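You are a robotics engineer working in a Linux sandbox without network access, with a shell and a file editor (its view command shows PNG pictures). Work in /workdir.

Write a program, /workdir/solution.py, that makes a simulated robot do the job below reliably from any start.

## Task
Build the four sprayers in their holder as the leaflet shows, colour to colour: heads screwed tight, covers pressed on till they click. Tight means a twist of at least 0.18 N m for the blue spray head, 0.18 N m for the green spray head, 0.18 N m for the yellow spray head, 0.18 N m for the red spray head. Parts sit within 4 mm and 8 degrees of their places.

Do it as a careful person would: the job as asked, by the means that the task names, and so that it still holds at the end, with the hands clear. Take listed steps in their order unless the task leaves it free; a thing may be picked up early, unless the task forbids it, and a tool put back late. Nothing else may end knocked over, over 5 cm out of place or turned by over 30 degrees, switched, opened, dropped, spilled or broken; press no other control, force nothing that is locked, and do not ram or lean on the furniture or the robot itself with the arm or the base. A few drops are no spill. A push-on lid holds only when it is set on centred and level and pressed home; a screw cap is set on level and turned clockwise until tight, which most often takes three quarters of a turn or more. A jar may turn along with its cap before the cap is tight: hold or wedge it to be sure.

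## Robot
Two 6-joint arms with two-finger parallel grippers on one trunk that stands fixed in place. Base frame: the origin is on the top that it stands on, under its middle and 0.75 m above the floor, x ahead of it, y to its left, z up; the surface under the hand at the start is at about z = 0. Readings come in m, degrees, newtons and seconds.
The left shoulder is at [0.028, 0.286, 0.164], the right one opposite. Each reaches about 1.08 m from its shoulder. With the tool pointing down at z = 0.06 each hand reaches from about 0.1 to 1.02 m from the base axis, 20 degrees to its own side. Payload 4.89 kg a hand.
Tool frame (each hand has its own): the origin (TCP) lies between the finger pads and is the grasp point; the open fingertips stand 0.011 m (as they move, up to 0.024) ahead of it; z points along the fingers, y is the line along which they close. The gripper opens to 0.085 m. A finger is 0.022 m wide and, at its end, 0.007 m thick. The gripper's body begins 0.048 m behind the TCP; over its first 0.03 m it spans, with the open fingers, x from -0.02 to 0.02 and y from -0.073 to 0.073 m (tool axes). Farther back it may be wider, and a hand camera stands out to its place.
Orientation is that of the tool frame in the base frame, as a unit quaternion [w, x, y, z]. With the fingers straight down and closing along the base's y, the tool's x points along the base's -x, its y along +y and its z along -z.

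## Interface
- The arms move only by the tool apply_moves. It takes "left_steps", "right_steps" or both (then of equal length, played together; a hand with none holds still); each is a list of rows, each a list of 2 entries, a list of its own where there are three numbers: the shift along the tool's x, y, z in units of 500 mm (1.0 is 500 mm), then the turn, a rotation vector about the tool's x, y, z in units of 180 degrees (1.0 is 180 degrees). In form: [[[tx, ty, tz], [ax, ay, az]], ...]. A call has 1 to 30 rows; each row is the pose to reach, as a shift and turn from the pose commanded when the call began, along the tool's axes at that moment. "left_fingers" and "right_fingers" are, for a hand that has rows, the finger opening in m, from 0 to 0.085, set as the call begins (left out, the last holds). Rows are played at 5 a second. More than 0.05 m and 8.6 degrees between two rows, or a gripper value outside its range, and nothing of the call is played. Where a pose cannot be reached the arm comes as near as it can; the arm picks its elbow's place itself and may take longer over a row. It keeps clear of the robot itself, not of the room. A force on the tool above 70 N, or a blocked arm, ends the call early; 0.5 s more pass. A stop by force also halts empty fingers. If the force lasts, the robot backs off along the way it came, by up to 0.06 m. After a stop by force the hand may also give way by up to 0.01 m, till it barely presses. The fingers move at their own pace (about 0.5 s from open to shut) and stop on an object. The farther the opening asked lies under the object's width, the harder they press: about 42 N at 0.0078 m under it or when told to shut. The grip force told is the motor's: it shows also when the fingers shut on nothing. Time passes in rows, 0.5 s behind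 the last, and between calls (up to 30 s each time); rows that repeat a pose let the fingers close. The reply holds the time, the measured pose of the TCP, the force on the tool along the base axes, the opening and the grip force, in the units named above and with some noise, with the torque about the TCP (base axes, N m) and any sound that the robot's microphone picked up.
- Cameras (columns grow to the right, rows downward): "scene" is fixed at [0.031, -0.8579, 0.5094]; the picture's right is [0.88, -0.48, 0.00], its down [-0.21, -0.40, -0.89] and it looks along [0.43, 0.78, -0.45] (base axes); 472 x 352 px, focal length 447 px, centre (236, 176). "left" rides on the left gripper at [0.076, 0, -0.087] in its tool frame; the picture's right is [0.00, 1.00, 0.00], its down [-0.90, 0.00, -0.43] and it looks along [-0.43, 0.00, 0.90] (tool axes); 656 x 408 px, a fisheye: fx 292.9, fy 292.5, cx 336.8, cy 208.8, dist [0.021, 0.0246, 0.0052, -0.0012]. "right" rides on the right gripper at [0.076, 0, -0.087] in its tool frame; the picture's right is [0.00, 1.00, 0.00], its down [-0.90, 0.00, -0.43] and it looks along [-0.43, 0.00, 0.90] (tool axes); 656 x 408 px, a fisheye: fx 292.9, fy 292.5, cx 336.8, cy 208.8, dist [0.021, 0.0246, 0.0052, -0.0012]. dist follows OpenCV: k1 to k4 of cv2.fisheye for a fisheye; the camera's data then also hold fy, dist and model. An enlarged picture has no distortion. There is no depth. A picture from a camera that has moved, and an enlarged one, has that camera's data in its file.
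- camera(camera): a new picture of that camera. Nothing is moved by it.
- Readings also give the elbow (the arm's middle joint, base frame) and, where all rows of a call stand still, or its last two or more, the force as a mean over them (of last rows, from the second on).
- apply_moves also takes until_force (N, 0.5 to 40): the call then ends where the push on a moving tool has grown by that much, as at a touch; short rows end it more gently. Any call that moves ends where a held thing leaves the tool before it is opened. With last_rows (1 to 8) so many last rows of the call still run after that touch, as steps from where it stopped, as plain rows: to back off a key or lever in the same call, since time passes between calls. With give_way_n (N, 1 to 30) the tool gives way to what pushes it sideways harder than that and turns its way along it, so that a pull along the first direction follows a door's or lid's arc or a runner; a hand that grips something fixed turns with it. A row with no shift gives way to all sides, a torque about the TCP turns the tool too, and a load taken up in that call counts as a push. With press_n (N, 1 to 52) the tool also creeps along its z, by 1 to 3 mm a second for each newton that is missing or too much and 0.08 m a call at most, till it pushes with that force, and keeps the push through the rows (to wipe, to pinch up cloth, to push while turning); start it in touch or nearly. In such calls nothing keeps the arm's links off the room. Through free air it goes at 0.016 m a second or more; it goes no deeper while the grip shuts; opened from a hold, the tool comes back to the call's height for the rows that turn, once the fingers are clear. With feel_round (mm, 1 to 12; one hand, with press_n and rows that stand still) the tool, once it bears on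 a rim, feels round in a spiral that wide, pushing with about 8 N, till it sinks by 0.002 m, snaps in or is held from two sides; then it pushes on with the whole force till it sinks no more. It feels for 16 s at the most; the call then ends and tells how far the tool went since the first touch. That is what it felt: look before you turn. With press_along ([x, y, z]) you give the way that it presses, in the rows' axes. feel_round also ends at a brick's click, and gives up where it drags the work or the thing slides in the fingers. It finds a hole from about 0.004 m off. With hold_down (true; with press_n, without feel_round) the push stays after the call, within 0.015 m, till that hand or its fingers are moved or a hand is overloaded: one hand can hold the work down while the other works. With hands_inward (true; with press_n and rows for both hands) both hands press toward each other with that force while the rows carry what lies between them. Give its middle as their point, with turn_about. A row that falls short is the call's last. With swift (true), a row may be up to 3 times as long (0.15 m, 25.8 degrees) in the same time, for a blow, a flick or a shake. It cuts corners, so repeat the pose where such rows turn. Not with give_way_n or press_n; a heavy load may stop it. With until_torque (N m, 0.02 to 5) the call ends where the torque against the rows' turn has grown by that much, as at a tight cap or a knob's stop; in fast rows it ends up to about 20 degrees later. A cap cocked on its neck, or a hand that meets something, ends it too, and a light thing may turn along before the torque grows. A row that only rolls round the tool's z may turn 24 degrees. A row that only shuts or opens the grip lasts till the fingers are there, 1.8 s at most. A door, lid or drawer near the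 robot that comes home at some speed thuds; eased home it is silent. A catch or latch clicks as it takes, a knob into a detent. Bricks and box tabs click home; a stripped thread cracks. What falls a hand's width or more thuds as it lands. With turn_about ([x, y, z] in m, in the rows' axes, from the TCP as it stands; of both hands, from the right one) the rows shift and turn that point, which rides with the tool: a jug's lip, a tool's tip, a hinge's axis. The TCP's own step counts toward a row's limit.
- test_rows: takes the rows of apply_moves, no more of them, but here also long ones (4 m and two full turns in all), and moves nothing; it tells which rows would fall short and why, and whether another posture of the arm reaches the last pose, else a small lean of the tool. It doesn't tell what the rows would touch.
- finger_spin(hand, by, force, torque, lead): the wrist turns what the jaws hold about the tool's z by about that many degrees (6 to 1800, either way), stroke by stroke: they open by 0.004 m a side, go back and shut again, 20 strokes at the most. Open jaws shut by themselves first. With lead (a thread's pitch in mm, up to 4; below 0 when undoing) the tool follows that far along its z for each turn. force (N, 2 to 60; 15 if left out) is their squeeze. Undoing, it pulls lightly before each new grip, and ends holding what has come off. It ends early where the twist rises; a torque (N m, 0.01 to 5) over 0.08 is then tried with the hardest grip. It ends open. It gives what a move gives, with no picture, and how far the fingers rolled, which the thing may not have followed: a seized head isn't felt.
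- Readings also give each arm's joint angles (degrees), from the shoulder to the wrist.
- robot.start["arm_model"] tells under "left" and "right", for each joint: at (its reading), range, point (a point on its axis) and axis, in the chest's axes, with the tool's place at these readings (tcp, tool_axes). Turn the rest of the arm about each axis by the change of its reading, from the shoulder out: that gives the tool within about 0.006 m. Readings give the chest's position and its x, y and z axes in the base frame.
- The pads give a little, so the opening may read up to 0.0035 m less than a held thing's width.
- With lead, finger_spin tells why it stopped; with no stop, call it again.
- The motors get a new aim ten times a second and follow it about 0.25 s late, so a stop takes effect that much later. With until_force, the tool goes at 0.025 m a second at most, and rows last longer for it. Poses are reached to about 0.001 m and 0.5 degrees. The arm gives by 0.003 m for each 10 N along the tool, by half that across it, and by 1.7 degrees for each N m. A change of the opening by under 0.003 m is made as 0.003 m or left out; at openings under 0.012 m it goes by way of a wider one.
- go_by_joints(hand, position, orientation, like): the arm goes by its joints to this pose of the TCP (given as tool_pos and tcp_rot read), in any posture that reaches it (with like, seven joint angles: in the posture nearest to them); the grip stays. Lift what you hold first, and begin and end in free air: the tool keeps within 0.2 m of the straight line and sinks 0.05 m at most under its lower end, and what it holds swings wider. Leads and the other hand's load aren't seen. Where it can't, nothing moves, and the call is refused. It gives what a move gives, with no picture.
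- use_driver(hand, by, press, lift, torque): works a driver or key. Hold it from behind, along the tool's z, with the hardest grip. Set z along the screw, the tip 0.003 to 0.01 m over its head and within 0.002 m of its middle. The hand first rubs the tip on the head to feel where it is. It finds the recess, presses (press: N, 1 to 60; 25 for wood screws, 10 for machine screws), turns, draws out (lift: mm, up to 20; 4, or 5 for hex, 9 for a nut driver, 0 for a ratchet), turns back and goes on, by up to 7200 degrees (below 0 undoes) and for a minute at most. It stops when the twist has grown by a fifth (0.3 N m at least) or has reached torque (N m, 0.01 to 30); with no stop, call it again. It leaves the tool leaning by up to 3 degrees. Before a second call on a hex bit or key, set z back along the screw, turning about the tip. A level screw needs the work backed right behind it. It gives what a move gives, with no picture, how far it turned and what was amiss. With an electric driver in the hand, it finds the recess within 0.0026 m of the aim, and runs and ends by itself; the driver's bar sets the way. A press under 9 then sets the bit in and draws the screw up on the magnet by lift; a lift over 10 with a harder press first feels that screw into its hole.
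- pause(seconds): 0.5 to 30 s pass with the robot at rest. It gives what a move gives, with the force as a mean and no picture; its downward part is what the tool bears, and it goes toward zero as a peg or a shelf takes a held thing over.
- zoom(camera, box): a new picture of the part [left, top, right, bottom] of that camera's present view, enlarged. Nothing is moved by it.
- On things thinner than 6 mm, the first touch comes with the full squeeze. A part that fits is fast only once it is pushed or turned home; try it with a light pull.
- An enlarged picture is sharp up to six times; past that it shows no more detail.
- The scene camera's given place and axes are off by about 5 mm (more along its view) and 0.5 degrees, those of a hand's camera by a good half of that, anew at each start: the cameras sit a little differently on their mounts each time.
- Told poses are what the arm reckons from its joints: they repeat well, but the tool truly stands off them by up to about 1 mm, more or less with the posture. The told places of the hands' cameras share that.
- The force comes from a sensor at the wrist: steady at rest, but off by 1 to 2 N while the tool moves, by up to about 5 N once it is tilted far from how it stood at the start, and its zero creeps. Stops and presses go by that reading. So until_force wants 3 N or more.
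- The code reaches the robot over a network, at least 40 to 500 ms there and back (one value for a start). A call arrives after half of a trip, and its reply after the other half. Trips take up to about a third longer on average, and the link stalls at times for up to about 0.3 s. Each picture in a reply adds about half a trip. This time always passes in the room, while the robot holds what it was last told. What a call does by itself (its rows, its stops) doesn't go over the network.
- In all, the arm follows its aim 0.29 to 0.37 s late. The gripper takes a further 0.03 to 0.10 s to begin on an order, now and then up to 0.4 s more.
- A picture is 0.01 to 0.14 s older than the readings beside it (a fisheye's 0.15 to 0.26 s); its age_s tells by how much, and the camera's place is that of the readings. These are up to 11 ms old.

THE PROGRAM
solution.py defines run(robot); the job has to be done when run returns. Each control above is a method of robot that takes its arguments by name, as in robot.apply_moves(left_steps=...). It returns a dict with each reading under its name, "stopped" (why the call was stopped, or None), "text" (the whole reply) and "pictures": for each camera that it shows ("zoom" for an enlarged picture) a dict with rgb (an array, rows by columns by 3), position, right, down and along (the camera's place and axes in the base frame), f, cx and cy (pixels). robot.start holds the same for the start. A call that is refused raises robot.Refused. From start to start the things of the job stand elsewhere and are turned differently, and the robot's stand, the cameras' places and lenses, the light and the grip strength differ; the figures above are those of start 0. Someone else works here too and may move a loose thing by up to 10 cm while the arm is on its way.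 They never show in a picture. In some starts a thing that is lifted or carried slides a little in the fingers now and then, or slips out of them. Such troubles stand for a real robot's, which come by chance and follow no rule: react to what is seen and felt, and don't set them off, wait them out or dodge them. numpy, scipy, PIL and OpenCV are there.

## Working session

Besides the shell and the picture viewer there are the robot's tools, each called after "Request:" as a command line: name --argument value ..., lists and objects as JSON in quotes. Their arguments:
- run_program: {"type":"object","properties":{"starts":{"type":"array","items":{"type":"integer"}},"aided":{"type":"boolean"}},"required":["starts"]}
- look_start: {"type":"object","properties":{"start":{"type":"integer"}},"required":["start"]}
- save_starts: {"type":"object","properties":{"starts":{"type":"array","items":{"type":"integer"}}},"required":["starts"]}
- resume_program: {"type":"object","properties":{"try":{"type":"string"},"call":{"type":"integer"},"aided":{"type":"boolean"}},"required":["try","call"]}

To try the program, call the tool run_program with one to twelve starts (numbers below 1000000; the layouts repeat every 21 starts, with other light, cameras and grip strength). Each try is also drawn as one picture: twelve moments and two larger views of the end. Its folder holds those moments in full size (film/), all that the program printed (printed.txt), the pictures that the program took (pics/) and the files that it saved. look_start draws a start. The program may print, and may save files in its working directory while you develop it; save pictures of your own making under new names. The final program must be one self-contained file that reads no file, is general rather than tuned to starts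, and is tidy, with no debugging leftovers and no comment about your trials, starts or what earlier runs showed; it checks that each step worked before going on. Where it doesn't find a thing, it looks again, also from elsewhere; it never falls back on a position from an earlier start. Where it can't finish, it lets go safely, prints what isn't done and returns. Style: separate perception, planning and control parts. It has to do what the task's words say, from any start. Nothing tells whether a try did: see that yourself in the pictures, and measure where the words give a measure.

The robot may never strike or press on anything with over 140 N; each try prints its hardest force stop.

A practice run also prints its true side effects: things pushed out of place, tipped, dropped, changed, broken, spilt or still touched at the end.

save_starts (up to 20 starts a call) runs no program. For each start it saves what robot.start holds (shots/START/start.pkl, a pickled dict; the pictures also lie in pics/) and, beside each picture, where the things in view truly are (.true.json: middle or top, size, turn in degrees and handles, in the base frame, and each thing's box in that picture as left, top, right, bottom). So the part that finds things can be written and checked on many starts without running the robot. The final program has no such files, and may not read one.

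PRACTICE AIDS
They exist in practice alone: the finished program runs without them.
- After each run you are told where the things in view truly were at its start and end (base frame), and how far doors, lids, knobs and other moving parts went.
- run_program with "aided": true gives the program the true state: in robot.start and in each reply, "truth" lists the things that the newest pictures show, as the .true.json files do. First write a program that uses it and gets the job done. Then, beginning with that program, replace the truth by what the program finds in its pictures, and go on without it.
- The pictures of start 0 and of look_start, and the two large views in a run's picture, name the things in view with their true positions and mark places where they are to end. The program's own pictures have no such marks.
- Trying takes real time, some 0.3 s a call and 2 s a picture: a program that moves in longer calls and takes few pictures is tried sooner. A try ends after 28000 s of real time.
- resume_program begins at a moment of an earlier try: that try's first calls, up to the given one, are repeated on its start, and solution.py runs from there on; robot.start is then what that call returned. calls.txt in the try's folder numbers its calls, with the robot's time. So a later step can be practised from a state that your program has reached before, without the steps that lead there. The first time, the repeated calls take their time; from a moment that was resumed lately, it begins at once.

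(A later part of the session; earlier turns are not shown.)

```bash
cd /workdir && cat src/g1_planning.py
```

```text
# ======================================================================
# Planning
# ======================================================================

# An obstacle: a box about the origin of its pose, with rounded upright edges, grown by pad.
Box = namedtuple("Box", "pose half corner pad", defaults=(0.0, 0.0))

FAR = 0.04          # gaps wider than this are not told apart
TRAVEL_GAP = 0.025  # kept from everything on the way from place to place
LOW_GAP = 0.02      # the same for a part that is carried low, so that it would not fall far
LINK_GAP = 0.012    # kept between the arm's links and everything
SELF_GAP = 0.028    # the robot keeps its own parts this far apart, whatever it is told
ARM_PAD = 0.022     # the other arm is taken to be this much thicker, for the same reason
COLUMN_PAD = 0.037  # and so is the column that it stands on


def block(x, y, z, pad=0.0, frame=np.eye(4)):
    low, high = np.array([x, y, z], float).T
    return Box(frame @ shift(*(low + high) / 2), (high - low) / 2, 0.0, pad)


def boxes_of(shape, pose):
    return [Box(pose @ shift(*solid.centre), solid.half, solid.corner) for solid in shape.solids]


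def boxes_round(spheres, pad=0.0):
    return [Box(shift(*sphere[:3]), np.zeros(3), 0.0, sphere[3] + pad) for sphere in spheres]


MAST = [Box(shift(z=0.05), np.array([0.053, 0.053, 0.05]), 0.053, 0.002),
        block((-0.12, 0.088), (-0.03, 0.03), (0.07, 0.105), 0.004),
        block((-0.02, 0.02), (-0.02, 0.02), (0, 0.9), 0.015, shift(z=0.1) @ turn(Y, -14)),
        block((-0.3, -0.05), (-0.08, 0.08), (0.8, 1.0))]


def room(world):
    """The furniture, and the space that is left alone because it is not looked into."""
    boxes = [*MAST, *world.fixtures, block((-2, 2), (world.wall, 2), (-1, 2)), block((-2, -0.3), (-2, 2), (-1, 2)),
             block((-2, 2), (-2, -0.72), (-1, 0.38))]
    foot = world.leaflet.pose
    if foot is None:
        return boxes + [block((0.45, 2), (-2, 2), (-1, 0.27))]
    across = (-0.212, 0.212)
    return boxes + [block((0, 0.1), across, (0, 0.312), 0.004, foot @ LEAFLET_LEAN),
                    block((0, 0.2), across, (0, 0.004), 0.002, foot),
                    block((0.2, 2), (-2, 2), (-1, 0.28), 0.0, foot)]


def scenery(world, without=()):
    """Everything that an arm has to keep clear of, but for the other arm and the given things."""
    unsure = [block((-0.03, 0.03), (-0.03, 0.03), (0, 2.1 * part.kind.shape.radius), frame=shift(*part.centre[:2]))
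              for part in world.missing if part.last_pose is not None]
    return room(world) + unsure + [box for thing in world.known if thing.kind is not LEAFLET and thing not in without
                                   for box in boxes_of(thing.kind.shape, thing.pose)]


class Obstacles:
    def __init__(self, boxes):
        poses, self.half, self.corner, self.pad = map(np.array, zip(*boxes))
        self.axes, self.centres = poses[:, :3, :3], poses[:, :3, 3]
        self.extent = np.einsum("bij,bj->bi", np.abs(self.axes), self.half) + self.pad[:, None] + FAR

    def gap(self, spheres):
        """The least distance from each set of spheres (sets x spheres x 4) to any box, at most FAR."""
        centres, radii = spheres[..., :3], spheres[..., 3:]
        low, high = (centres - radii).min(1)[:, None], (centres + radii).max(1)[:, None]
        sets, box = np.nonzero(np.all((low < self.centres + self.extent) & (high > self.centres - self.extent), -1))
        beyond = np.abs((centres[sets] - self.centres[box, None]) @ self.axes[box]) - self.half[box, None]
        corner = self.corner[box, None]
        level = self._outside(beyond[..., 0] + corner, beyond[..., 1] + corner) - corner
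        distance = (self._outside(level, beyond[..., 2]) - radii[sets, :, 0]).min(1) - self.pad[box]
        gaps = np.full(len(spheres), FAR)
        np.minimum.at(gaps, sets, distance)
        return gaps

    @staticmethod
    def _outside(a, b):
        return np.hypot(np.maximum(a, 0), np.maximum(b, 0)) + np.minimum(np.maximum(a, b), 0)


def sphere_gap(a, b):
    """The least distance between two sets of spheres, for each of their leading rows."""
    squares = (a[..., :3] ** 2).sum(-1)[..., None] + (b[..., :3] ** 2).sum(-1)[..., None, :]
    distance = np.sqrt(np.maximum(squares - 2 * a[..., :3] @ np.swapaxes(b[..., :3], -1, -2), 0))
    return (distance - a[..., 3, None] - b[..., None, :, 3]).min((-1, -2))


@lru_cache(maxsize=None)
def skin(kind):
    """Small spheres that cover a part."""
    points = np.concatenate([np.linspace(*solid.hull.edges[:2], 12).reshape(-1, 3) for solid in kind.shape.solids])
    points = points[np.unique(np.round(points / 0.014), axis=0, return_index=True)[1]]
    return np.c_[points, np.full(len(points), 3 * MM)]


def hand_with(opening, kind=None, held=None):
    """The hand as spheres, with a part that it holds at the given pose in the tool frame."""
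    hand = hand_spheres(round(opening, 3))
    return hand if kind is None else np.concatenate([hand, carry_spheres(held, skin(kind))])


def underside(poses, hand):
    """The height of the lowest point of a hand at each of some tool poses."""
    spheres = carry_spheres(poses, hand)
    return (spheres[..., 2] - spheres[..., 3]).min(-1)


class Space:
    """Where one arm can be and go among some obstacles."""

    def __init__(self, linkage, boxes):
        self.linkage, self.obstacles = linkage, Obstacles(boxes)

    def gaps(self, joints, hand, table_pad=0.0):
        """The hand's distance from the nearest thing for each row of joint angles; below zero if a link is too near."""
        upper, fore, wrist = self.linkage.spheres(joints)
        hand = carry_spheres(self.linkage.pose(joints), hand)
        links = np.min([wrist[..., 2].min(1) - 0.06, *(self.obstacles.gap(part) for part in (upper, fore, wrist))], axis=0)
        own = np.min([sphere_gap(wrist, upper), sphere_gap(hand, np.concatenate([upper, fore], 1)),
                      sphere_gap(np.concatenate([wrist, hand], 1), self.linkage.column)], axis=0)
        links = np.minimum(links - LINK_GAP, own - SELF_GAP)
        gaps = np.minimum(self.obstacles.gap(hand), (hand[..., 2] - hand[..., 3]).min(1) - table_pad)
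        return np.where(links < 0, np.minimum(links, gaps), gaps)

    def along(self, poses, hand, table_pad=0.0):
        """The least gap along a run of tool poses; minus infinity if the arm cannot follow it."""
        joints = self.linkage.solve(poses)
        if not np.all(np.abs(np.diff(joints, axis=0, prepend=joints[:1])) < 40):
            return -np.inf
        return self.gaps(joints, hand, table_pad).min()

    def rests(self, hand, roll=0.0):
        """The postures in which the arm can wait out of the other one's way."""
        rests = np.array([[pan, lift, bend, lift + bend, 90, roll] for pan in range(-90, 151, 15)
                          for lift, bend in ((0, 85), (-20, 85), (-30, 115), (-5, 50))], float)
        return rests[self.gaps(rests, hand) > TRAVEL_GAP]

    def reach(self, pose, way, hand, gap=4 * MM):
        """How much of a straight way (base axes) the hand can go from a pose, as the pose where it then is."""
        poses = np.array([shift(*way * share) @ pose for share in np.linspace(0, 1, int(np.linalg.norm(way) / 0.015) + 2)])
        joints = self.linkage.solve(poses)
        free = np.logical_and.accumulate(np.all(np.abs(np.diff(joints, axis=0, prepend=joints[:1])) < 15, axis=1))
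        gaps = self.gaps(joints[free], hand)
        return poses[max(np.logical_and.accumulate(gaps >= min(gap, gaps[:1].sum() - MM)).sum() - 1, 0)]

    def route(self, start, goal, hand, low=False):
        """Joint angles to pass through in straight lines from start to goal, or None. A low route keeps near the table."""
        ends = np.array([start, goal])
        return (low and self._search(ends, hand, LOW_GAP, True) or self._search(ends, hand, TRAVEL_GAP)
                or self._search(ends, hand, TRAVEL_GAP / 2))

    def _search(self, ends, hand, gap, low=False):
        """The cheapest way between two postures that keeps a gap from everything, but for near its ends."""
        points, allowed = self.linkage.pose(ends)[:, :3, 3], self.gaps(ends, hand) - 2 * MM

        def free(joints):
            away = np.linalg.norm(self.linkage.pose(joints)[:, None, :3, 3] - points, axis=2)
            return self.gaps(joints, hand) >= np.minimum((allowed + 0.2 * np.maximum(away - 0.02, 0)).min(1), gap)

        def passable(a, b):
            joints = np.linspace(a, b, int(np.abs(a - b).max() / 1.5) + 2)
            return free(joints[2::6]).all() and free(joints).all()

        if not low and passable(*ends):
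            return list(ends)
        nodes = np.concatenate([self._waypoints(ends), self._low_waypoints(ends, hand)]) if low else self._waypoints(ends)
        nodes = nodes[np.all((nodes > self.linkage.LOW) & (nodes < self.linkage.HIGH), axis=1)]
        nodes = np.concatenate([ends, nodes[free(nodes)]])
        height = np.clip(underside(self.linkage.pose(nodes), hand) - 0.04, 0, 0.2) * low
        cost = np.linalg.norm((nodes[:, None] - nodes) * [1, 1.5, 1, 0.4, 0.4, 0.2], axis=2) * (1 + 25 * (height + height[:, None])) + 15
        known = set()
        for _ in range(600):
            previous = dijkstra(cost, indices=1, return_predecessors=True)[1]
            if previous[0] < 0:
                break
            path = [0]
            while path[-1] != 1:
                path.append(previous[path[-1]])
            for a, b in zip(path, path[1:]):
                if (a, b) not in known and not passable(nodes[a], nodes[b]):
                    cost[a, b] = cost[b, a] = 0
                    break
                known.add((a, b))
            else:
                return list(nodes[path])
        return None

    def _waypoints(self, ends):
        """Postures worth passing through: above and round both ends, and with the fingers down over the table."""
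        ways = [rise * Z for rise in (0.05, 0.12, 0.22)] + [0.07 * Z + 0.09 * side for side in (X, -X, Y, -Y)]
        near = self.linkage.solve([shift(*way) @ pose for pose in self.linkage.pose(ends) for way in ways])
        raised = [end - [0, lift, 0, lift * level, 0, 0] for end in ends for lift in (8, 20) for level in (0, 1)]
        over = self.linkage.solve([pointing_down(x, y, z) for x in (0.2, 0.33, 0.46) for y in np.linspace(-0.45, 0.45, 7)
                                   for z in (0.3, 0.45)])
        over[:, 5] = ends[:, 5].mean()
        return np.concatenate([near, raised, over])

    def _low_waypoints(self, ends, hand):
        """Postures just over the table round both ends and between them, and round the goal at its own height."""
        poses = self.linkage.pose(ends)
        start, goal = poses[:, :3, 3] * [1, 1, 0]
        sides = np.array([turn(Z, angle)[:3, 0] for angle in range(0, 360, 45)])
        porches = np.concatenate([goal + radius * sides for radius in (0.08, 0.15)])
        spots = np.concatenate([porches, *(point + 0.1 * sides for point in (start, (start + goal) / 2))])
        nodes = [shift(*spot - goal) @ poses[1] for spot in porches]
        for pose, place, bottom in zip(poses, (start, goal), underside(poses, hand)):
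            nodes += [shift(*spot - place + (height - bottom) * Z) @ pose for spot in spots for height in (0.042, 0.085)]
        return self.linkage.solve(nodes)


class Workspace(Space):
    """Where one arm can work while the other one waits out of its way."""

    def __init__(self, world, linkages, linkage, without=()):
        self.world, self.other = world, linkages[linkage is linkages[0]]
        super().__init__(linkage, scenery(world, without) + boxes_round(self.other.column, COLUMN_PAD))

    @cached_property
    def _berths(self):
        return self.other.bulk(Space(self.other, scenery(self.world)).rests(hand_with(0.085)))

    def crowding(self, pose):
        """A cost that grows as the tool at a pose leaves the other arm less room to wait in."""
        gap = sphere_gap(self._berths, self.linkage.bulk(self.linkage.solve(pose))).max(initial=0)
        return 25 * max(0.1 - gap, 0) if gap > ARM_PAD + 0.02 else np.inf

    def effort(self, poses, wariness=5.0):
        """What it costs to work with the tool at each of some poses, and more where that has given trouble."""
        here, above = (self.linkage.strain(self.linkage.solve(shift(z=rise) @ poses)) for rise in (0, 0.11))
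        costs = slant_of(poses) / 25 + here + np.fmin(above, 2)
        for linkage, pose in self.world.shunned:
            if linkage is self.linkage:
                near = np.linalg.norm((poses - pose)[..., :3, 3], axis=-1) < 0.02
                costs[near & (np.linalg.norm((poses - pose)[..., :3, :3], axis=(-1, -2)) < 0.6)] += wariness
        return costs


def slant_of(poses):
    """How far tool poses lean from straight down."""
    return np.degrees(np.arccos(np.clip(-poses[..., 2, 2], -1, 1)))


def tool_path(linkage, corners):
    """Tool poses, each within one row of the last, along straight lines through joint space."""
    poses = []
    for a, b in zip(corners, corners[1:]):
        fine = linkage.pose(np.linspace(a, b, 41))
        steps = np.array([separation(p, q) for p, q in zip(fine, fine[1:])]) / [0.04, 7.5]
        rows = np.r_[0, np.cumsum(np.maximum(steps.max(1), np.abs(a - b).max() / 40 / 10) + 1e-6)]
        shares = np.interp(np.linspace(0, rows[-1], int(rows[-1]) + 2)[1:], rows, np.linspace(0, 1, 41))
        poses += [*linkage.pose(a + shares[:, None] * (b - a)), fine[-1]]
    return poses
```

```bash
cd /workdir && cat src/g2_transfer.py src/h_control.py
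```

```text
Grip = namedtuple("Grip", "tool width cost")   # tool: the TCP's pose in the part's axes
Pick = namedtuple("Pick", "cost opening")
Transfer = namedtuple("Transfer", "cost linkage part grip opening goal release")

LEAST_GAP = 1.2 * MM
LIFT = 0.065
EASY = 6     # a transfer that costs less is not worth going round


@lru_cache(maxsize=None)
def grips(kind, fitting):
    """All the ways in which the hand fits round a part. Leaning fingers may take a flat part with their lower corners."""
    found = []
    for pinch in kind.pinches + (() if fitting else kind.spares):
        width, along = pinch.width * MM, X if pinch.axis[2] else -Z
        square = shift(*np.multiply(pinch.point, MM))
        square[:3, :3] = np.c_[np.cross(pinch.axis, along), pinch.axis, along]
        for spin, tilt, (rank, depth) in itertools.product(range(0, 360, 180 if kind.period else 15), range(-170, 181, 10),
                                                           enumerate(pinch.depths)):
            tool = square @ turn(Z, spin) @ turn(Y, tilt) @ shift(z=depth * MM - fingertip(width))
            lean = -tool[2, 0] * tool[2, 2]
            aside = np.sign(lean) * np.interp(abs(lean), (0.32, 0.49), (4, 8.5)) * MM
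            cost = pinch.cost + 0.7 * rank + abs(tilt) / 18 * fitting
            if depth >= 0 or abs(tilt) <= 20:
                found.append(Grip(tool, width, cost))
            if kind in (RING, COVER) and abs(lean) > 0.3 and depth >= 0:
                found.append(Grip(tool @ shift(aside), width, cost + 1))
    part = Obstacles(boxes_of(kind.shape, np.eye(4)))
    return [grip for grip in found if part.gap(carry_spheres(grip.tool, hand_with(grip.width + 3 * MM))[None])[0] > -0.3 * MM]


def tightness(gap):
    return np.inf if gap < LEAST_GAP else 4 * max(1 - gap / 0.01, 0) ** 1.5


def run_of(pose, way):
    return np.array([shift(*way * share) @ pose for share in (0, 0.1, 0.25, 0.45, 0.7, 1)])


def way_out(part, pose):
    """The way from a grip at a pose up to where the fingertips are clear of the part."""
    across = pose[:3, 1]
    up = unit(Z - across * across[2])
    spheres = carry_spheres(pose, hand_with(0.0))
    depth = (carry(part.pose, part.kind.shape.corners) @ up).max() - (spheres[:, :3] @ up - spheres[:, 3]).min()
    return up * (depth + 0.012)


def clearing_height(world, part):
    """How high a part's underside has to be lifted to be well clear of what it stands in or lies among."""
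    tops = [carry(thing.pose, solid.hull.corners)[:, 2].max() for thing in world.known if thing is not part
            for solid, box in zip(thing.kind.shape.solids, boxes_of(thing.kind.shape, thing.pose))
            if thing.kind is not LEAFLET and Obstacles([box]).gap(carry_spheres(part.pose, skin(part.kind))[None])[0] < 0.01]
    return max([0.015, part.corners[:, 2].min(), *tops]) + TRAVEL_GAP


def widest_opening(space, pose, way, width):
    """The best opening with which the empty hand comes to a grip or leaves it."""
    choices = [Pick(np.inf, 0.085)]
    for cost, room_ in ((0, 0.02), (0.7, 0.013), (2, 0.007)):
        opening = min(width + room_, 0.085)
        if cost < min(choices).cost:
            choices.append(Pick(cost + tightness(space.along(run_of(pose, way), hand_with(opening), -FAR)), opening))
    return min(choices)


def pick_cost(space, part, grip):
    """What it costs to take a part with a grip, and with which opening."""
    pose, hand = part.pose @ grip.tool, hand_with(grip.width)
    if underside(pose, hand) < 1.5 * MM:
        return Pick(np.inf, 0.085)
    coming = widest_opening(space, pose, way_out(part, pose), grip.width)
    if np.isinf(coming.cost):
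        return coming
    leaving = 0.3 * tightness(space.along(run_of(pose, LIFT * Z), hand, -FAR))
    return Pick(coming.cost + leaving + space.crowding(pose), coming.opening)


def place_cost(space, pose, width, rise):
    """What it costs to set a part down with the tool at a pose, and how wide the fingers then open."""
    hand = hand_with(width)
    if underside(pose, hand) < 1.5 * MM:
        return Pick(np.inf, 0.085)
    coming = 0.3 * tightness(space.along(run_of(pose, rise * Z), hand, -FAR))
    if np.isinf(coming):
        return Pick(np.inf, 0.085)
    leaving = widest_opening(space, pose, LIFT * Z, width)
    return Pick(coming + leaving.cost + space.crowding(pose), leaving.opening)


def winding_room(linkage, joints):
    """How far the wrist can still roll clockwise, as seen from above."""
    return linkage.HIGH[5] - 4 - joints[..., 5] * linkage.mirror[1]


def plan_transfer(world, linkages, part, goals, fitting, without=(), useful=lambda goal: True, limit=np.inf):
    """The cheapest way to bring a part to one of some goals that is useful, with one grip, or None."""
    kind, goals, best = part.kind, np.array(goals), None
    worthwhile = lru_cache(maxsize=None)(lambda index: useful(goals[index]))
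    usable = [grip for grip in grips(kind, fitting)
              if slant_of(part.pose @ grip.tool) < 62 and abs((part.pose @ grip.tool)[2, 1]) < 0.6]
    if not usable or not len(goals):
        return None
    tools = np.array([grip.tool for grip in usable])
    for linkage in linkages:
        space = Workspace(world, linkages, linkage, (part, *without))
        starts, ends = part.pose @ tools, goals @ tools[:, None]
        first, last = linkage.solve(starts)[:, None], linkage.solve(ends)
        costs = (np.array([grip.cost for grip in usable]) + space.effort(starts, np.inf))[:, None] + space.effort(ends)
        costs += np.abs(first[..., 5] - last[..., 5]) / 250
        costs[slant_of(ends) > (kind.slant if fitting else 60) + 2] = np.nan
        if fitting and kind is HEAD:
            costs += np.where(winding_room(linkage, last) < 60, 4, 0)
        picks, places = {}, {}
        for k, goal in zip(*np.unravel_index(np.argsort(costs, None), costs.shape)):
            if not costs[k, goal] < limit:
                break
            if k not in picks:
                picks[k] = pick_cost(space, part, usable[k])
            if costs[k, goal] + picks[k].cost >= limit:
                continue
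            key = (ends[k, goal].round(3) + 0.0).tobytes(), usable[k].width
            if key not in places:
                places[key] = place_cost(space, ends[k, goal], usable[k].width, kind.rise if fitting else LIFT)
            total = costs[k, goal] + picks[k].cost + places[key].cost
            if total < limit and worthwhile(goal):
                limit, best = total, Transfer(total, linkage, part, usable[k], picks[k].opening, goals[goal], places[key].opening)
    return best


def probes(kind, tool, rings):
    """Offsets from a seat at which to try a part, likeliest first: it is less sure along the fingers' flats than across."""
    grid = [(i + j / 2, j * np.sqrt(0.75)) for i, j in itertools.product(range(-2 * rings, 2 * rings + 1), repeat=2)]
    grid = sorted(grid, key=lambda point: np.hypot(point[0], 1.4 * point[1]))[:3 * rings * (rings + 1) + 1]
    across = unit(tool[:3, 1] * [1, 1, 0])
    return kind.play * np.array(grid) @ [np.cross(across, Z), across]


def way_in(kind, seat, offset):
    """A part's poses on its way down to a seat and a little beyond, close together where it may touch."""
    heights = [kind.entry + 0.01]
    while heights[-1] > -8 * MM:
        near = min(abs(heights[-1] - level) for level in (kind.entry, kind.bears)) < 6 * MM
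        heights.append(heights[-1] - (1.5 if near else 4.5) * MM)
    # A tube that hangs askew is guided by the neck once its tip is in, so the hand comes back to the middle.
    shares = np.minimum(np.divide(heights, kind.entry - 0.02), 1) if kind is TUBE else np.ones(len(heights))
    return [shift(*offset * share + height * Z) @ seat for height, share in zip(heights, shares)]


def plan_release(world, linkages, linkage, part, grip):
    """The way to lay a part that is in the hand on a free spot, or None."""
    space = Workspace(world, linkages, linkage, (part,))
    for goals in layouts(part.kind, free_spots(world, part)):
        ends = np.array(goals).reshape(-1, 4, 4) @ grip.tool
        costs = space.effort(ends)
        for k in np.argsort(costs)[:np.isfinite(costs).sum()]:
            place = place_cost(space, ends[k], grip.width, LIFT)
            if place.cost < 3:
                return Transfer(place.cost, linkage, part, grip, place.opening, goals[k], place.opening)
    return None


def twins(kind, pose):
    """The poses in which a kind looks as it does at the given one."""
    return [pose @ turn(Z, angle) for angle in np.arange(0, 360, kind.period or 15)]


def free_spots(world, part, count=8):
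    """Places on the table, best first, that leave room round a part for the hand."""
    grid = np.stack(np.meshgrid(np.arange(0.14, 0.62, 0.02), np.arange(-0.5, 0.5, 0.02)), -1).reshape(-1, 2)
    reach = part.kind.shape.radius if part.kind is not BOTTLE else 0.04
    columns = balls(np.c_[grid, 0.01 + 0 * grid[:, 0]], np.c_[grid, 0.13 + 0 * grid[:, 0]], 4, reach + 0.015)
    gaps = Obstacles(scenery(world, (part,))).gap(columns)
    scores = np.where(gaps > 0, gaps - 0.06 * np.linalg.norm(grid - [0.3, 0], axis=1), -np.inf)
    spots = []
    while len(spots) < count and np.isfinite(scores.max()):
        spots.append(grid[scores.argmax()])
        scores[np.linalg.norm(grid - spots[-1], axis=1) < 0.1] = -np.inf
    return spots


def layouts(kind, spots):
    """For each way in which a kind can be laid down, the handiest first, its poses on some spots."""
    return [[shift(*spot) @ resting(kind.shape, down, yaw) for spot in spots for yaw in range(0, 360, 30)]
            for down in kind.rests[kind is TUBE:]]


def plan_detour(world, linkages, part, seats, limit=np.inf, without=()):
    """The way to lay a part on a free spot from which it can be fitted for less than a limit, or be turned further; or None."""
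    rests = layouts(part.kind, free_spots(world, part))

    def leads_on(rank, pose):
        trial, gone = Thing(part.kind, part.colour, pose), (part, *without)
        return (plan_transfer(world, linkages, trial, seats, True, gone, limit=limit) or np.isinf(limit)
                and any(plan_transfer(world, linkages, trial, goals, False, gone, limit=2 * EASY) for goals in rests[:rank]))

    return next(filter(None, (plan_transfer(world, linkages, part, goals, False, without, partial(leads_on, rank))
                              for rank, goals in enumerate(rests))), None)


def plan_clearing(world, linkages, part, seats):
    """The way to move aside a loose neighbour that keeps the hand from a part, or None."""
    def distance(other):
        return np.linalg.norm(other.centre - part.centre)

    near = sorted((other for other in world.loose if other is not part and distance(other) < 0.16), key=distance)
    for gone in [[other] for other in near] + [near] * (len(near) > 1):
        if plan_transfer(world, linkages, part, seats, True, gone) or plan_detour(world, linkages, part, seats, without=gone):
            for other in gone:
                spots = [spot for spot in free_spots(world, other, 12) if np.linalg.norm(spot - part.centre[:2]) > 0.18]
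                for goals in layouts(other.kind, spots):
                    if transfer := plan_transfer(world, linkages, other, goals, False):
                        return transfer
    return None


def plan_next(world, linkages, tasks):
    """The best next transfer for some tasks (part, colour, seats) and, if it fits a part, the colour; or None."""
    cost, best = np.inf, None
    for part, colour, seats in tasks:
        if transfer := plan_transfer(world, linkages, part, seats, True, limit=cost):
            cost, best = transfer.cost, (transfer, colour)
            if cost < EASY + 4 * (part.pose[2, 2] < 0.5):
                return best
    tasks = {part: seats for part, _, seats in tasks}.items()
    for task in tasks:
        transfer = plan_detour(world, linkages, *task, cost - 3)
        if transfer and transfer.cost < cost - 3:
            return transfer, None
    return best or next(((transfer, None) for task in tasks if (transfer := plan_clearing(world, linkages, *task))), None)


def plan_vantage(world, linkages, point, eyes):
    """An arm and a posture that give a good view of a point against the table, away from some earlier camera places."""
    poses = np.array([pointing_down(*point[:2], 0.34, yaw) @ shift(back, side) for yaw in range(0, 360, 30)
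                      for back in (-0.1, 0.03, 0.14) for side in (-0.15, 0, 0.15)])
    cameras = poses[:, :3] @ [0.076, 0, -0.087, 1]
    sights = balls(cameras, point + (point - cameras) * point[2] / (cameras - point)[:, 2:], 14, 0.03)
    costs = np.abs(np.linalg.norm((cameras - point)[:, :2], axis=1) - 0.12) * 10
    for eye in eyes:
        costs[np.linalg.norm(cameras - eye, axis=1) < 0.14] += 10
    best = np.inf, None, None
    for linkage in linkages:
        joints = linkage.solve(poses)
        valid = np.isfinite(joints[:, 0])
        if valid.any():
            joints, space = joints[valid], Workspace(world, linkages, linkage)
            gaps = [sphere_gap(sights[valid], spheres) for spheres in (*linkage.spheres(joints)[:2], linkage.column, space.other.column)]
            total = (costs[valid] + linkage.strain(joints) + np.abs(joints[:, 5]) / 300 + np.linalg.norm(point - linkage.column[-1, :3])
                     - 100 * np.minimum(np.min(gaps, axis=0), 0))
            total[space.gaps(joints, hand_with(0.085)) < TRAVEL_GAP] = np.inf
            if total.min() < best[0]:
                best = total.min(), linkage, joints[total.argmin()]
    return best[1:]


# ======================================================================
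# Control
# ======================================================================

class Trouble(Exception):
    """A step did not go as planned."""


class Mishap(Trouble):
    """Trouble that came by chance and says nothing against the plan."""


class Shortfall(Trouble):
    """An arm has stopped short of its aim without having met anything."""


class Link:
    """The robot, with its latest readings."""

    def __init__(self, robot):
        self.robot, self.readings = robot, dict(robot.start)
        self.sounds = ""

    def call(self, control, **arguments):
        try:
            reply = getattr(self.robot, control)(**arguments)
        except self.robot.Refused as refusal:
            raise Trouble(f"{control} was refused: {refusal}") from None
        self.readings.update(reply)
        self.sounds += str(reply.get("heard", ""))
        return reply


class Arm:
    """Moves one arm through given tool poses and takes pictures with its camera."""

    CAMERA = shift(0.076, 0, -0.087) @ turn(Y, -25.5) @ turn(Z, 90)
    FOCAL, MIDDLE, SIZE = 293, np.array([336, 208]), np.array([656, 408])
    SHUT = 1.2 * MM   # fingers that are open no wider than this hold nothing

    def __init__(self, link, side):
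        self.link, self.side = link, side
        self.linkage, self.lens = Linkage(side, link.readings), Lens()
        self.load = None   # the part in the fingers
        self.grip = None   # how it is held
        self.way_back = None   # the transfer that puts it back where it was
        self.aim = self.pose   # the pose last commanded; the measured one scatters round it

    def reading(self, name):
        return np.array(self.link.readings[f"{self.side}_{name}"], float)

    @property
    def pose(self):
        pose = shift(*self.reading("tool_pos"))
        pose[:3, :3] = Rotation.from_quat(np.roll(self.reading("tcp_rot"), -1)).as_matrix()
        return pose

    @property
    def joints(self):
        return np.delete(self.reading("joint angles"), 2)

    @property
    def opening(self):
        return float(np.clip(self.reading("gripper_width"), 0, 0.085))

    @property
    def hand(self):
        if self.load is None:
            return hand_with(self.opening)
        return hand_with(self.opening, self.load.kind, inverse(self.grip.tool))

    def pinches(self, width):
        """Whether the fingers press on something of about this width."""
        return self.reading("grasp_force") > 10 and max(width - 5.5 * MM, self.SHUT) < self.opening < width + 3.5 * MM

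    @property
    def spheres(self):
        return self.linkage.all_spheres(self.joints, round(self.opening, 3))

    def play(self, poses, fingers=None, **options):
        """Goes through the poses, one a row, and tells why the robot stopped early, or None."""
        poses = list(poses)
        while poses:
            steps = []
            while poses and len(steps) < 30 and separation(self.aim, poses[0])[1] < 170:
                end = squared(poses.pop(0))
                steps.append(inverse(self.aim) @ end)
            arguments = {f"{self.side}_steps": [[(s[:3, 3] / 0.5).tolist(), (rotation_vector(s) / 180).tolist()] for s in steps]}
            if fingers is not None:
                arguments[f"{self.side}_fingers"] = float(fingers)
            stopped = self.link.call("apply_moves", **arguments, **options)["stopped"]
            self.aim = self.pose if stopped else end
            self._follow_load()
            if stopped:
                return stopped
        return None

    def _follow_load(self):
        part = self.load
        if part is None:
            return
        part.pose = self.aim @ inverse(self.grip.tool)
        if not self.pinches(self.grip.width):
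            self.grip = self.grip._replace(width=self.opening)
            if self.opening <= self.SHUT:
                self.load = None
                part.forget()
            raise Mishap(f"the {part} has slipped")

    def move(self, poses, fingers=None):
        """Goes through the poses in free air."""
        stopped = self.play(poses, fingers)
        distance, angle = separation(self.pose, poses[-1])
        self.aim = between(self.aim, self.pose, 0.3 if distance < 3 * MM and angle < 1.5 else 1)
        if stopped:
            raise Trouble(f"the {self.side} arm was stopped: {stopped}")
        if distance > 0.012 or angle > 4:
            raise Shortfall(f"the {self.side} arm fell short")

    def line(self, target):
        self.move(straight(self.aim, target, 0.035))

    def hop(self, target):
        """Goes to a pose nearby: first up, then across, then down."""
        height = max(self.aim[2, 3], target[2, 3])
        corners = [self.aim, *(shift(z=height - pose[2, 3]) @ pose for pose in (self.aim, target)), target]
        self.move([pose for a, b in zip(corners, corners[1:]) for pose in straight(a, b, 0.035)])

    def feel(self, poses, force=4):
        """Goes slowly down through the poses. True if something was touched on the way."""
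        touched = bool(self.play(poses, until_force=force))
        if touched:
            nearest = min(poses, key=lambda pose: separation(pose, self.pose)[0])
            self.aim = shift(z=self.pose[2, 3] - nearest[2, 3]) @ nearest
            self._follow_load()
        elif separation(self.pose, self.aim)[0] > 6 * MM and self.load is None:
            self.aim = self.pose
            raise Shortfall(f"the {self.side} arm fell short")
        return touched

    def feel_to(self, target, force=4, step=4.5 * MM):
        return self.feel(straight(self.aim, target, step), force)

    def set_fingers(self, opening):
        self.play([self.aim], opening)
        for _ in range(3):
            if abs(self.opening - opening) > 3 * MM and (opening > self.opening or self.reading("grasp_force") < 20):
                self.play([self.aim] * 2, opening)

    def pixels(self, points):
        """Roughly where points show in the camera's picture."""
        local = carry(inverse(self.pose @ self.CAMERA), np.reshape(points, (-1, 3)))
        return self.MIDDLE + self.FOCAL * np.arctan2(np.hypot(*local.T[:2]), local[:, 2])[:, None] * unit(local[:, :2])

    def zoom_box(self, points, field):
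        """The box of the camera's picture that shows some points and at least a field of view."""
        pixels = np.clip(self.pixels(points), 0, self.SIZE)
        width = np.clip(np.ptp(pixels, axis=0).max() + 30, self.FOCAL * np.radians(field), 380)
        half = width / 2 * self.SIZE / self.SIZE[0]
        middle = np.clip((pixels.min(0) + pixels.max(0)) / 2, half + 1, self.SIZE - half - 1)
        return [*(middle - half).tolist(), *(middle + half).tolist()]
```

```bash
cd /workdir && cat src/i_cell.py src/j_job.py
```

```text
class Cell:
    """Both arms at their table: moves them clear of everything, and keeps the world up to date."""

    # Where the right hand looks from for a view of the whole table: x, y, heading and lean.
    SURVEY = ((0.44, -0.08, 90, 0), (0.45, -0.32, 0, 0), (0.38, -0.24, -90, -8), (0.36, -0.27, -155, -12))

    def __init__(self, robot):
        self.link = Link(robot)
        self.arms = [Arm(self.link, side) for side in ("right", "left")]
        self.linkages = [arm.linkage for arm in self.arms]
        feet = [Box(shift(*linkage.column[0, :2], 0.02), np.array([0.078, 0.078, 0.02]), 0.078) for linkage in self.linkages]
        self.world = World(feet + boxes_round([(*robot.start["pictures"]["scene"]["position"], 0.12)]))
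        left = self.arms[1].spheres
        self.world.wall = max(self.world.wall, (left[:, 1] + left[:, 3]).max())
        self.unseen = [block((0.2, 2), (-0.33, 0.33), (0, 0.16))]

    def arm_of(self, linkage):
        return self.arms[self.linkages.index(linkage)]

    def other(self, arm):
        return self.arms[arm is self.arms[0]]

    def space(self, arm, without=(), alone=False):
        """Where an arm can be; alone, as if the other one were out of its way."""
        other = self.other(arm)
        boxes = boxes_round(other.linkage.column, COLUMN_PAD) + boxes_round([] if alone else other.spheres, ARM_PAD)
        return Space(arm.linkage, scenery(self.world, (arm.load, *without)) + self.unseen + boxes)

    def make_room(self, arm, postures):
        """Takes the other arm out of the way of an arm that is to pass through some postures."""
        other = self.other(arm)
        postures = [arm.joints, *(joints for joints in postures if np.isfinite(joints[0]))]
        swept = np.concatenate([arm.linkage.all_spheres(np.linspace(a, b, int(np.abs(a - b).max() / 12) + 2), 0.085)[:, ::2]
                                for a, b in zip(postures, postures[1:] + postures[-1:])]).reshape(-1, 4)
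        now = sphere_gap(other.spheres, swept)
        if now > 0.07:
            return
        space = self.space(other)
        rests = space.rests(other.hand, np.clip(other.joints[5], -90, 90))
        gaps = np.array([sphere_gap(other.linkage.all_spheres(rest, 0.085), swept) for rest in rests])
        costs = np.abs(rests - other.joints).max(1) / 1500 - np.minimum(gaps, 0.16)
        for k in np.argsort(costs)[:6]:
            if gaps[k] > now + 0.01 and (route := space.route(other.joints, rests[k], other.hand)):
                return other.move(tool_path(other.linkage, route))

    def travel(self, arm, pose, fingers=None, then=()):
        """Takes the tool to a pose through free air; then lists poses that it will go to afterwards."""
        joints = arm.linkage.solve(pose)
        if not np.isfinite(joints[0]):
            raise Trouble(f"the {arm.side} arm cannot reach that far")
        self.make_room(arm, arm.linkage.solve([pose, *then]))
        hand = arm.hand if fingers is None else np.concatenate([arm.hand, hand_with(fingers)])
        space = self.space(arm)
        route = space.gaps(joints[None], hand)[0] > -2 * MM and space.route(arm.joints, joints, hand, low=bool(arm.load))
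        if not route:
            raise Trouble(f"the {arm.side} arm finds no free way")
        arm.move(tool_path(arm.linkage, route), fingers)

    def visit(self, arm, pose):
        """Takes the empty hand to a place to look from, if it can get there. True if it did."""
        if self.space(arm, alone=True).along(pose[None], arm.hand) < 0.01:
            return False
        try:
            self.travel(arm, pose)
        except Trouble:
            return False
        return True

    def rise(self, arm, height, without=()):
        """Draws the hand straight up until all of it and its load is above a height, or as far as there is room."""
        needed = height - underside(arm.aim, arm.hand)
        if needed > 2 * MM:
            with suppress(Shortfall):
                arm.line(self.space(arm, without).reach(arm.aim, needed * Z, hand_with(arm.opening)))

    def look(self, arm, points, field=40):
        picture = self.link.call("zoom", camera=arm.side, box=arm.zoom_box(points, field))["pictures"]["zoom"]
        return View(picture, arm.lens, np.concatenate([[*each.linkage.column, *each.spheres] for each in self.arms]))

    def sweep(self, arm, offset=np.eye(4)):
        """Views of an arm's half of the table."""
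        sign, views = arm.linkage.mirror[1], []
        for x, y, yaw, lean in self.SURVEY:
            pose = pointing_down(x, y * sign, 0.42, yaw * sign) @ turn(Y, lean) @ offset
            if self.visit(arm, pose):
                views += [self.look(arm, carry(arm.pose, (0.02, side, 0.45)), 58) for side in (-0.27, 0.27)]
        return views

    def survey(self):
        """Finds the holder, learns the cameras from it, and finds everything else."""
        world, seen = self.world, []
        for arm in self.arms:
            arm.line(shift(z=max(0.45 - arm.pose[2, 3], 0)) @ arm.pose)
        for arm in self.arms:
            views = self.sweep(arm)
            arm.lens.table = table_colour(views)
            for offset in shift(), shift(0.04, 0.04, 0.05), shift(-0.04, -0.04, -0.04):
                if world.holder.pose is None:
                    views += self.sweep(arm, offset) if offset[:3, 3].any() else []
                    world.holder.pose = spot_holder(views)
            if world.holder.pose is None:
                raise Trouble("the holder is nowhere to be seen")
            calibrate(arm.lens, views, world.holder)
            world.find_wall(views)
            middle = carry(world.holder.pose, (-0.05, 0, 0.23))
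            for yaw in -90, 90:
                if self.visit(arm, pointing_down(*middle, yaw * arm.linkage.mirror[1]) @ shift(-0.04)):
                    views.append(self.look(arm, carry(world.holder.pose, (-0.05, -0.03, 0.04)), 66))
            if calibrate(arm.lens, views, world.holder) < 0.4:
                raise Trouble("the holder does not look as it should")
            seen += views
        world.find_leaflet(seen)
        world.detect(seen, world.missing)
        world.expect_tubes()
        self.unseen = []
        self.search_table([thing for thing in world.missing if thing.last_pose is None])

    def search(self, part):
        """Looks for a part that has gone missing: round where it last was, then over the whole table."""
        world, point, views = self.world, part.centre * [1, 1, 0] + (0.1 if part.kind is TUBE else 0.04) * Z, []
        for _ in range(4):
            linkage, joints = plan_vantage(world, self.linkages, point, [view.pose[:3, 3] for view in views])
            if linkage and self.visit(self.arm_of(linkage), linkage.pose(joints)):
                views.append(self.look(self.arm_of(linkage), point, 62))
            if len(views) > 1:
                world.find_on_seat(part, views)
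                world.review(views, point, 0.2)
                world.detect(views, world.missing)
            if part.pose is not None:
                return
        self.search_table([part], views)
        part.last_pose = None

    def search_table(self, things, views=()):
        """Looks over the whole table, from more than one place, until some things are found."""
        world, views = self.world, list(views)
        for offset, arm in itertools.product((shift(0.03, -0.05, 0.04), shift(-0.05, 0.05, -0.03)), self.arms):
            if any(thing.pose is None for thing in things):
                views += self.sweep(arm, offset)
                world.review(views, world.holder.centre, 2)
                world.detect(views, world.missing)


# A stretch of the thread: where it ends, how far below the head the hand aims so as to press on it,
# the longest stroke, the turn for each row, and the twist that ends a stroke.
Stage = namedtuple("Stage", "end preload stroke step torque")


class Screwing:
    """Screws the head in an arm's hand tight, from where it rests on the thread.

    The hand goes gently where the collar meets the gasket. From there on it presses firmly, or the head
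    would bind well before the thread ends.
    """

    WINDING = 809            # the length of the thread
    STAGES = (Stage(505, 2.5 * MM, 165, 8, 0.3), Stage(565, 2.5 * MM, 12, 3, 0.3),
              Stage(785, 7.5 * MM, 165, 6, 0.3), Stage(np.inf, 7.5 * MM, 24, 0.8, 0.2))
    HARD_PRELOAD = 11 * MM   # for a head that binds early
    LEAD = 3.5 * MM / 360    # how far the head sinks for each degree
    TIGHT = 0.4              # N m; well over what is asked, since the reading scatters

    def __init__(self, arm, opening):
        self.arm, self.opening = arm, opening
        self.axis, self.top = shift(*arm.load.pose[:2, 3]), arm.pose[2, 3]
        self.idle, self.turned, self.preload = arm.reading("ft_torque")[2], 0.0, 0.0

    @property
    def twist(self):
        return self.arm.reading("ft_torque")[2] - self.idle

    def round_axis(self, angle, pose):
        return self.axis @ turn(Z, angle) @ inverse(self.axis) @ pose

    def at_height(self, height):
        return shift(z=height - self.arm.aim[2, 3]) @ self.arm.aim

    def press(self, preload):
        self.preload = preload
        target = self.at_height(self.arm.pose[2, 3] - preload)
        if separation(self.arm.aim, target)[0] > 3 * MM:
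            self.arm.play(straight(self.arm.aim, target, 3 * MM))

    def ease(self):
        """Takes the push and the twist off the head."""
        unwound = self.round_axis(np.clip(2 * self.twist, 0, 2), self.at_height(self.top - min(self.LEAD * self.turned, HEAD.bears)))
        self.arm.play(straight(self.arm.aim, unwound, 3 * MM))

    def wind(self, angle, step, **options):
        """Turns clockwise. True if the twist ended that early."""
        before = self.at_height(self.arm.pose[2, 3] - self.preload)
        angles = np.linspace(0, angle, int(np.ceil(angle / step - 1e-6)) + 1)[1:]
        stopped = self.arm.play([shift(z=-self.LEAD * a) @ self.round_axis(-a, before) for a in angles], **options)
        self.turned -= heading(self.arm.aim @ inverse(before))
        return bool(stopped)

    def regrip(self):
        """Lets go, winds the wrist back by half a turn above the head, and takes the head again."""
        self.ease()
        arm, head, low = self.arm, self.arm.load, self.arm.aim
        high, target = shift(z=0.036) @ low, self.round_axis(180, low)
        arm.load = None
        arm.set_fingers(self.opening)
        arm.move([high, *(self.round_axis(angle, high) for angle in np.linspace(0, 180, 24))])
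        arm.feel_to(target)
        if separation(arm.pose, target)[0] > 3 * MM:
            raise Trouble(f"the fingers met something on their way to the {head}")
        arm.set_fingers(0)
        arm.load, arm.grip = head, arm.grip._replace(tool=inverse(head.pose) @ arm.aim)

    def holds(self):
        """Tries the head in small steps. True if it takes a tight head's twist."""
        self.press(max(self.preload, self.STAGES[-1].preload))
        for _ in range(5):
            self.wind(0.6, 0.6)
            if self.twist > self.TIGHT:
                return True
        return False

    def run(self):
        binds = False
        for _ in range(50):
            stage = next(stage for stage in self.STAGES if self.turned < stage.end - 4)
            room = winding_room(self.arm.linkage, self.arm.joints)
            if room < min(stage.stroke, 25):
                self.regrip()
                continue
            self.press(self.HARD_PRELOAD if binds else stage.preload)
            if self.wind(min(room, stage.stroke, stage.end - self.turned), stage.step, until_torque=stage.torque) and self.holds():
                self.ease()
                if binds or self.turned > self.WINDING - 14:
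                    return
                binds = True
        raise Trouble(f"the {self.arm.load} does not get tight")


class Builder:
    """Puts the sprayers together, step by step as the leaflet shows."""

    CLEAR_HEIGHT = 0.175   # above this, nothing that lies or stands about is in the way
    PATIENCE = 55          # how many times in all a part is taken or tried

    def __init__(self, cell):
        self.cell, self.world = cell, cell.world
        self.colours = list(COLOURS[::-1])   # the sprayers that can still be finished

    def build(self):
        self.cell.survey()
        for _ in range(self.PATIENCE):
            kind = next((kind for kind in STEPS if self.pending(kind)), None)
            if kind is None:
                return
            try:
                self.advance(kind)
            except Trouble as trouble:
                print(f"Setback: {trouble}.")
                if not self.recover():
                    raise Trouble("a part cannot be laid down") from None

    def pending(self, kind):
        return [colour for colour in self.colours if not self.world.fitted(kind, colour)]

    def give_up(self, colours, reason):
        print(f"Leaving the {' and the '.join(colours)} sprayer: {reason}.")
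        self.colours = [colour for colour in self.colours if colour not in colours]

    def seats(self, kind, colour):
        seat = self.world.seat(kind, colour)
        return twins(kind, seat @ turn(Z, Screwing.WINDING) if kind is HEAD else seat)

    def advance(self, kind):
        """Fits one more part of a kind, or else does something that makes that possible."""
        cell, world, linkages = self.cell, self.world, self.cell.linkages
        for part in world.missing:
            if part.last_pose is not None:
                return cell.search(part)
        parts = [(part, colour) for colour in self.pending(kind) for part in world.parts
                 if part.kind is kind and not part.fitted and (kind is TUBE or part.colour == colour)]
        wanted = [(part, colour, self.seats(kind, colour)) for part, colour in parts if part.pose is not None]
        if plan := plan_next(world, linkages, wanted):
            return self.carry_out(*plan)
        if wanted and world.shunned:
            return world.shunned.clear()
        if wanted:
            return self.give_up(self.pending(kind), f"no hand can get at its {kind.name}")
        cell.search_table([part for part, _ in parts])
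        if all(part.pose is None for part, _ in parts):
            self.give_up(self.pending(kind), f"its {kind.name} is nowhere to be seen")

    def carry_out(self, transfer, colour):
        """Takes a part and fits it onto the sprayer of a colour, or else lays it down."""
        arm, place = self.cell.arm_of(transfer.linkage), transfer.part.pose
        try:
            self.pick(arm, transfer)
            place = transfer.goal
            self.mount(arm, transfer, colour) if colour else self.set_down(arm, transfer)
        except Trouble as trouble:
            if not isinstance(trouble, Mishap):
                self.world.shunned.append((arm.linkage, place @ transfer.grip.tool))
            raise

    def pick(self, arm, transfer):
        """Takes a part as planned, looking again on the way."""
        cell, part, grip = self.cell, transfer.part, transfer.grip
        pose, end = part.pose @ grip.tool, transfer.goal @ grip.tool
        above = shift(*way_out(part, pose)) @ pose
        afar = cell.space(arm, (part,), alone=True).reach(above, pose[:3, 3] - 0.16 * pose[:3, 2] - above[:3, 3],
                                                          hand_with(transfer.opening), 0.012)
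        if afar[2, 3] > above[2, 3] + 0.04 and above[2, 3] < self.CLEAR_HEIGHT:
            cell.travel(arm, afar, transfer.opening, then=[pose, shift(z=0.08) @ end, end])
            self.check_on(arm, part, 58)
            pose = part.pose @ grip.tool
            arm.line(shift(*way_out(part, pose)) @ pose)
        else:
            cell.travel(arm, above, transfer.opening, then=[pose, shift(z=0.08) @ end, end])
        self.check_on(arm, part, 50)
        pose, way = part.pose @ grip.tool, way_out(part, part.pose @ grip.tool)
        if cell.space(arm, (part,)).along(run_of(pose, way), hand_with(transfer.opening), -FAR) < -0.5 * MM:
            raise Mishap(f"the way to the {part} is no longer free")
        arm.line(shift(*way) @ pose)
        arm.feel_to(pose, 5)
        if separation(arm.pose, pose)[0] > 2.5 * MM:
            part.forget()
            raise Trouble(f"the fingers met something on their way to the {part}")
        arm.set_fingers(0)
        if not arm.pinches(grip.width):
            part.forget()
            arm.set_fingers(transfer.opening)
            raise Trouble(f"the fingers did not close on the {part} as they should")
        arm.load, arm.grip, arm.way_back = part, grip, transfer._replace(goal=part.pose, release=transfer.opening)
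        cell.rise(arm, clearing_height(self.world, part))

    def check_on(self, arm, part, field):
        """Makes sure that a part and its neighbours still are where they were seen."""
        self.world.review([self.cell.look(arm, part.centre, field)], part.centre, 0.13)
        if part.pose is None:
            raise Mishap(f"the {part} is no longer where it was")

    def look_at_load(self, arm):
        """Corrects how the part in the hand is held. False if it does not show as it should."""
        part, tool = arm.load, arm.pose
        part.pose = tool @ inverse(arm.grip.tool)
        pose = fit_in_hand(part, tool, self.cell.look(arm, part.corners, 34))
        if pose is not None:
            part.pose, arm.grip = pose, arm.grip._replace(tool=inverse(pose) @ tool)
        return pose is not None

    def let_go(self, arm, pose, opening):
        """Leaves the part in the hand at a pose, and draws the hand up."""
        part, arm.load = arm.load, None
        part.pose = pose
        arm.set_fingers(opening)
        self.cell.rise(arm, max(self.CLEAR_HEIGHT, part.corners[:, 2].max() + 0.035), without=(part,))

    def set_down(self, arm, transfer):
        """Lays the part in the hand on a free spot."""
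        part = arm.load
        self.cell.travel(arm, shift(z=LIFT) @ transfer.goal @ arm.grip.tool)
        sure = self.look_at_load(arm)
        pose = transfer.goal @ arm.grip.tool
        if sure:
            arm.hop(shift(z=0.025) @ pose)
            arm.feel_to(shift(z=6 * MM) @ pose, 3)
        if not sure or arm.pose[2, 3] - pose[2, 3] < 8 * MM:
            arm.feel_to(shift(z=-6 * MM) @ pose, 3, 2 * MM)
        sure &= abs(arm.pose[2, 3] - pose[2, 3]) < 5 * MM
        self.let_go(arm, transfer.goal, transfer.release)
        if not sure:
            part.forget()

    def aim(self, arm, goal, colour):
        """Looks at the part in the hand and at what it goes onto. Returns its seat as those pictures have it."""
        cell, part, kind = self.cell, arm.load, arm.load.kind
        above = shift(z=kind.rise) @ goal @ arm.grip.tool
        aside = shift(*-0.07 * unit(above[:3, 0] * [1, 1, 0]) + 0.02 * Z) @ above
        way = np.array([above, between(above, aside, 0.5), aside])
        if kind in (BOTTLE, TUBE) or cell.space(arm, alone=True).along(way, arm.hand) < 5 * MM:
            aside = above
        cell.travel(arm, aside, then=[goal @ arm.grip.tool])
        if not self.look_at_load(arm):
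            raise Mishap(f"the {part} is not held as it was taken")
        if kind not in (HEAD, COVER):
            return goal
        base = self.world.fitted(TUBE if kind is HEAD else HEAD, colour)
        view = cell.look(arm, carry(base.pose, marked_point(base.kind)), 30)
        if self.world.refit(base, [view], ON_SEAT, (4, 2, 1)) is False and kind is HEAD:
            base.forget()
            raise Trouble(f"the {base} is not in its place")
        if kind is COVER:
            return nearest_twin(COVER, self.world.seat(COVER, colour), goal)
        return shift(*base.pose[:2, 3] - goal[:2, 3]) @ goal

    def lower(self, arm, seat, rings):
        """Lowers the part in the hand onto its seat, trying round it where it catches. True if it got there."""
        part, kind = arm.load, arm.load.kind
        slack = 7 * MM if kind is COVER else min(np.interp(0.65, (0, 1), (kind.bears, kind.entry)), 0.025)
        for offset in probes(kind, arm.aim, rings):
            poses = [pose @ arm.grip.tool for pose in way_in(kind, seat, offset)]
            arm.hop(poses[0])
            if not arm.feel(poses[1:]):
                break
            if part.pose[2, 3] - seat[2, 3] < slack and (kind is not COVER or self.click(arm)):
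                return True
        arm.line(shift(z=seat[2, 3] + kind.rise - part.pose[2, 3]) @ arm.aim)
        return False

    def click(self, arm):
        """Presses the cover in the hand down. True if it clicks."""
        for force in 26, 34:
            arm.feel_to(shift(z=-0.025) @ arm.aim, force, MM)
            if "snap" in self.cell.link.sounds or "click" in self.cell.link.sounds:
                return True
        return False

    def mount(self, arm, transfer, colour):
        """Fits the part in the hand onto the sprayer of a colour, and checks that it is there."""
        part, kind = arm.load, arm.load.kind
        self.cell.link.sounds = ""
        for rings in 1, 2:
            seat = self.aim(arm, transfer.goal, colour)
            if self.lower(arm, seat, rings):
                break
        else:
            raise Trouble(f"the {part} does not go onto its seat")
        part.fitted, part.colour = True, colour
        if kind is HEAD:
            seat = self.screw(arm, seat, transfer.release)
        self.let_go(arm, seat, transfer.release)
        seen = self.world.refit(part, [self.cell.look(arm, part.corners)], ON_SEAT, (4, 2, 1))
        if not kind.bears:
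            distance, part.pose = misfit(kind, part.pose, seat)[0], seat
            if seen is False or distance > 4 * MM:
                part.forget()
                raise Trouble(f"the {part} does not sit as it should")

    def screw(self, arm, start, opening):
        """Screws the head in the hand tight and returns its pose. One that is on its thread is never lifted again."""
        head, screwing = arm.load, Screwing(arm, opening)
        try:
            screwing.run()
        except Trouble as trouble:
            self.give_up([head.colour], trouble)
            arm.load, head.fitted = head, False
        return start @ turn(Z, -screwing.turned)

    def recover(self):
        """Brings both hands, empty, up into free air. True if that worked."""
        cell = self.cell
        for arm in cell.arms:
            for attempt in range(4):
                try:
                    cell.rise(arm, self.CLEAR_HEIGHT + 0.03)
                    if arm.load:
                        release = attempt < 2 and plan_release(self.world, cell.linkages, arm.linkage, arm.load, arm.grip)
                        self.set_down(arm, release or arm.way_back)
                    break
                except Trouble as trouble:
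                    print(f"While clearing the {arm.side} hand: {trouble}.")
        return not any(arm.load for arm in cell.arms)


def run(robot):
    builder = Builder(Cell(robot))
    try:
        builder.build()
    except Trouble as trouble:
        print(f"Stopped: {trouble}.")
    builder.recover()
    undone = [f"{colour} {kind.name}" for kind in STEPS for colour in COLOURS if not builder.world.fitted(kind, colour)]
    print("Not fitted: " + ", ".join(undone) + "." if undone else "All four sprayers are built.")
```

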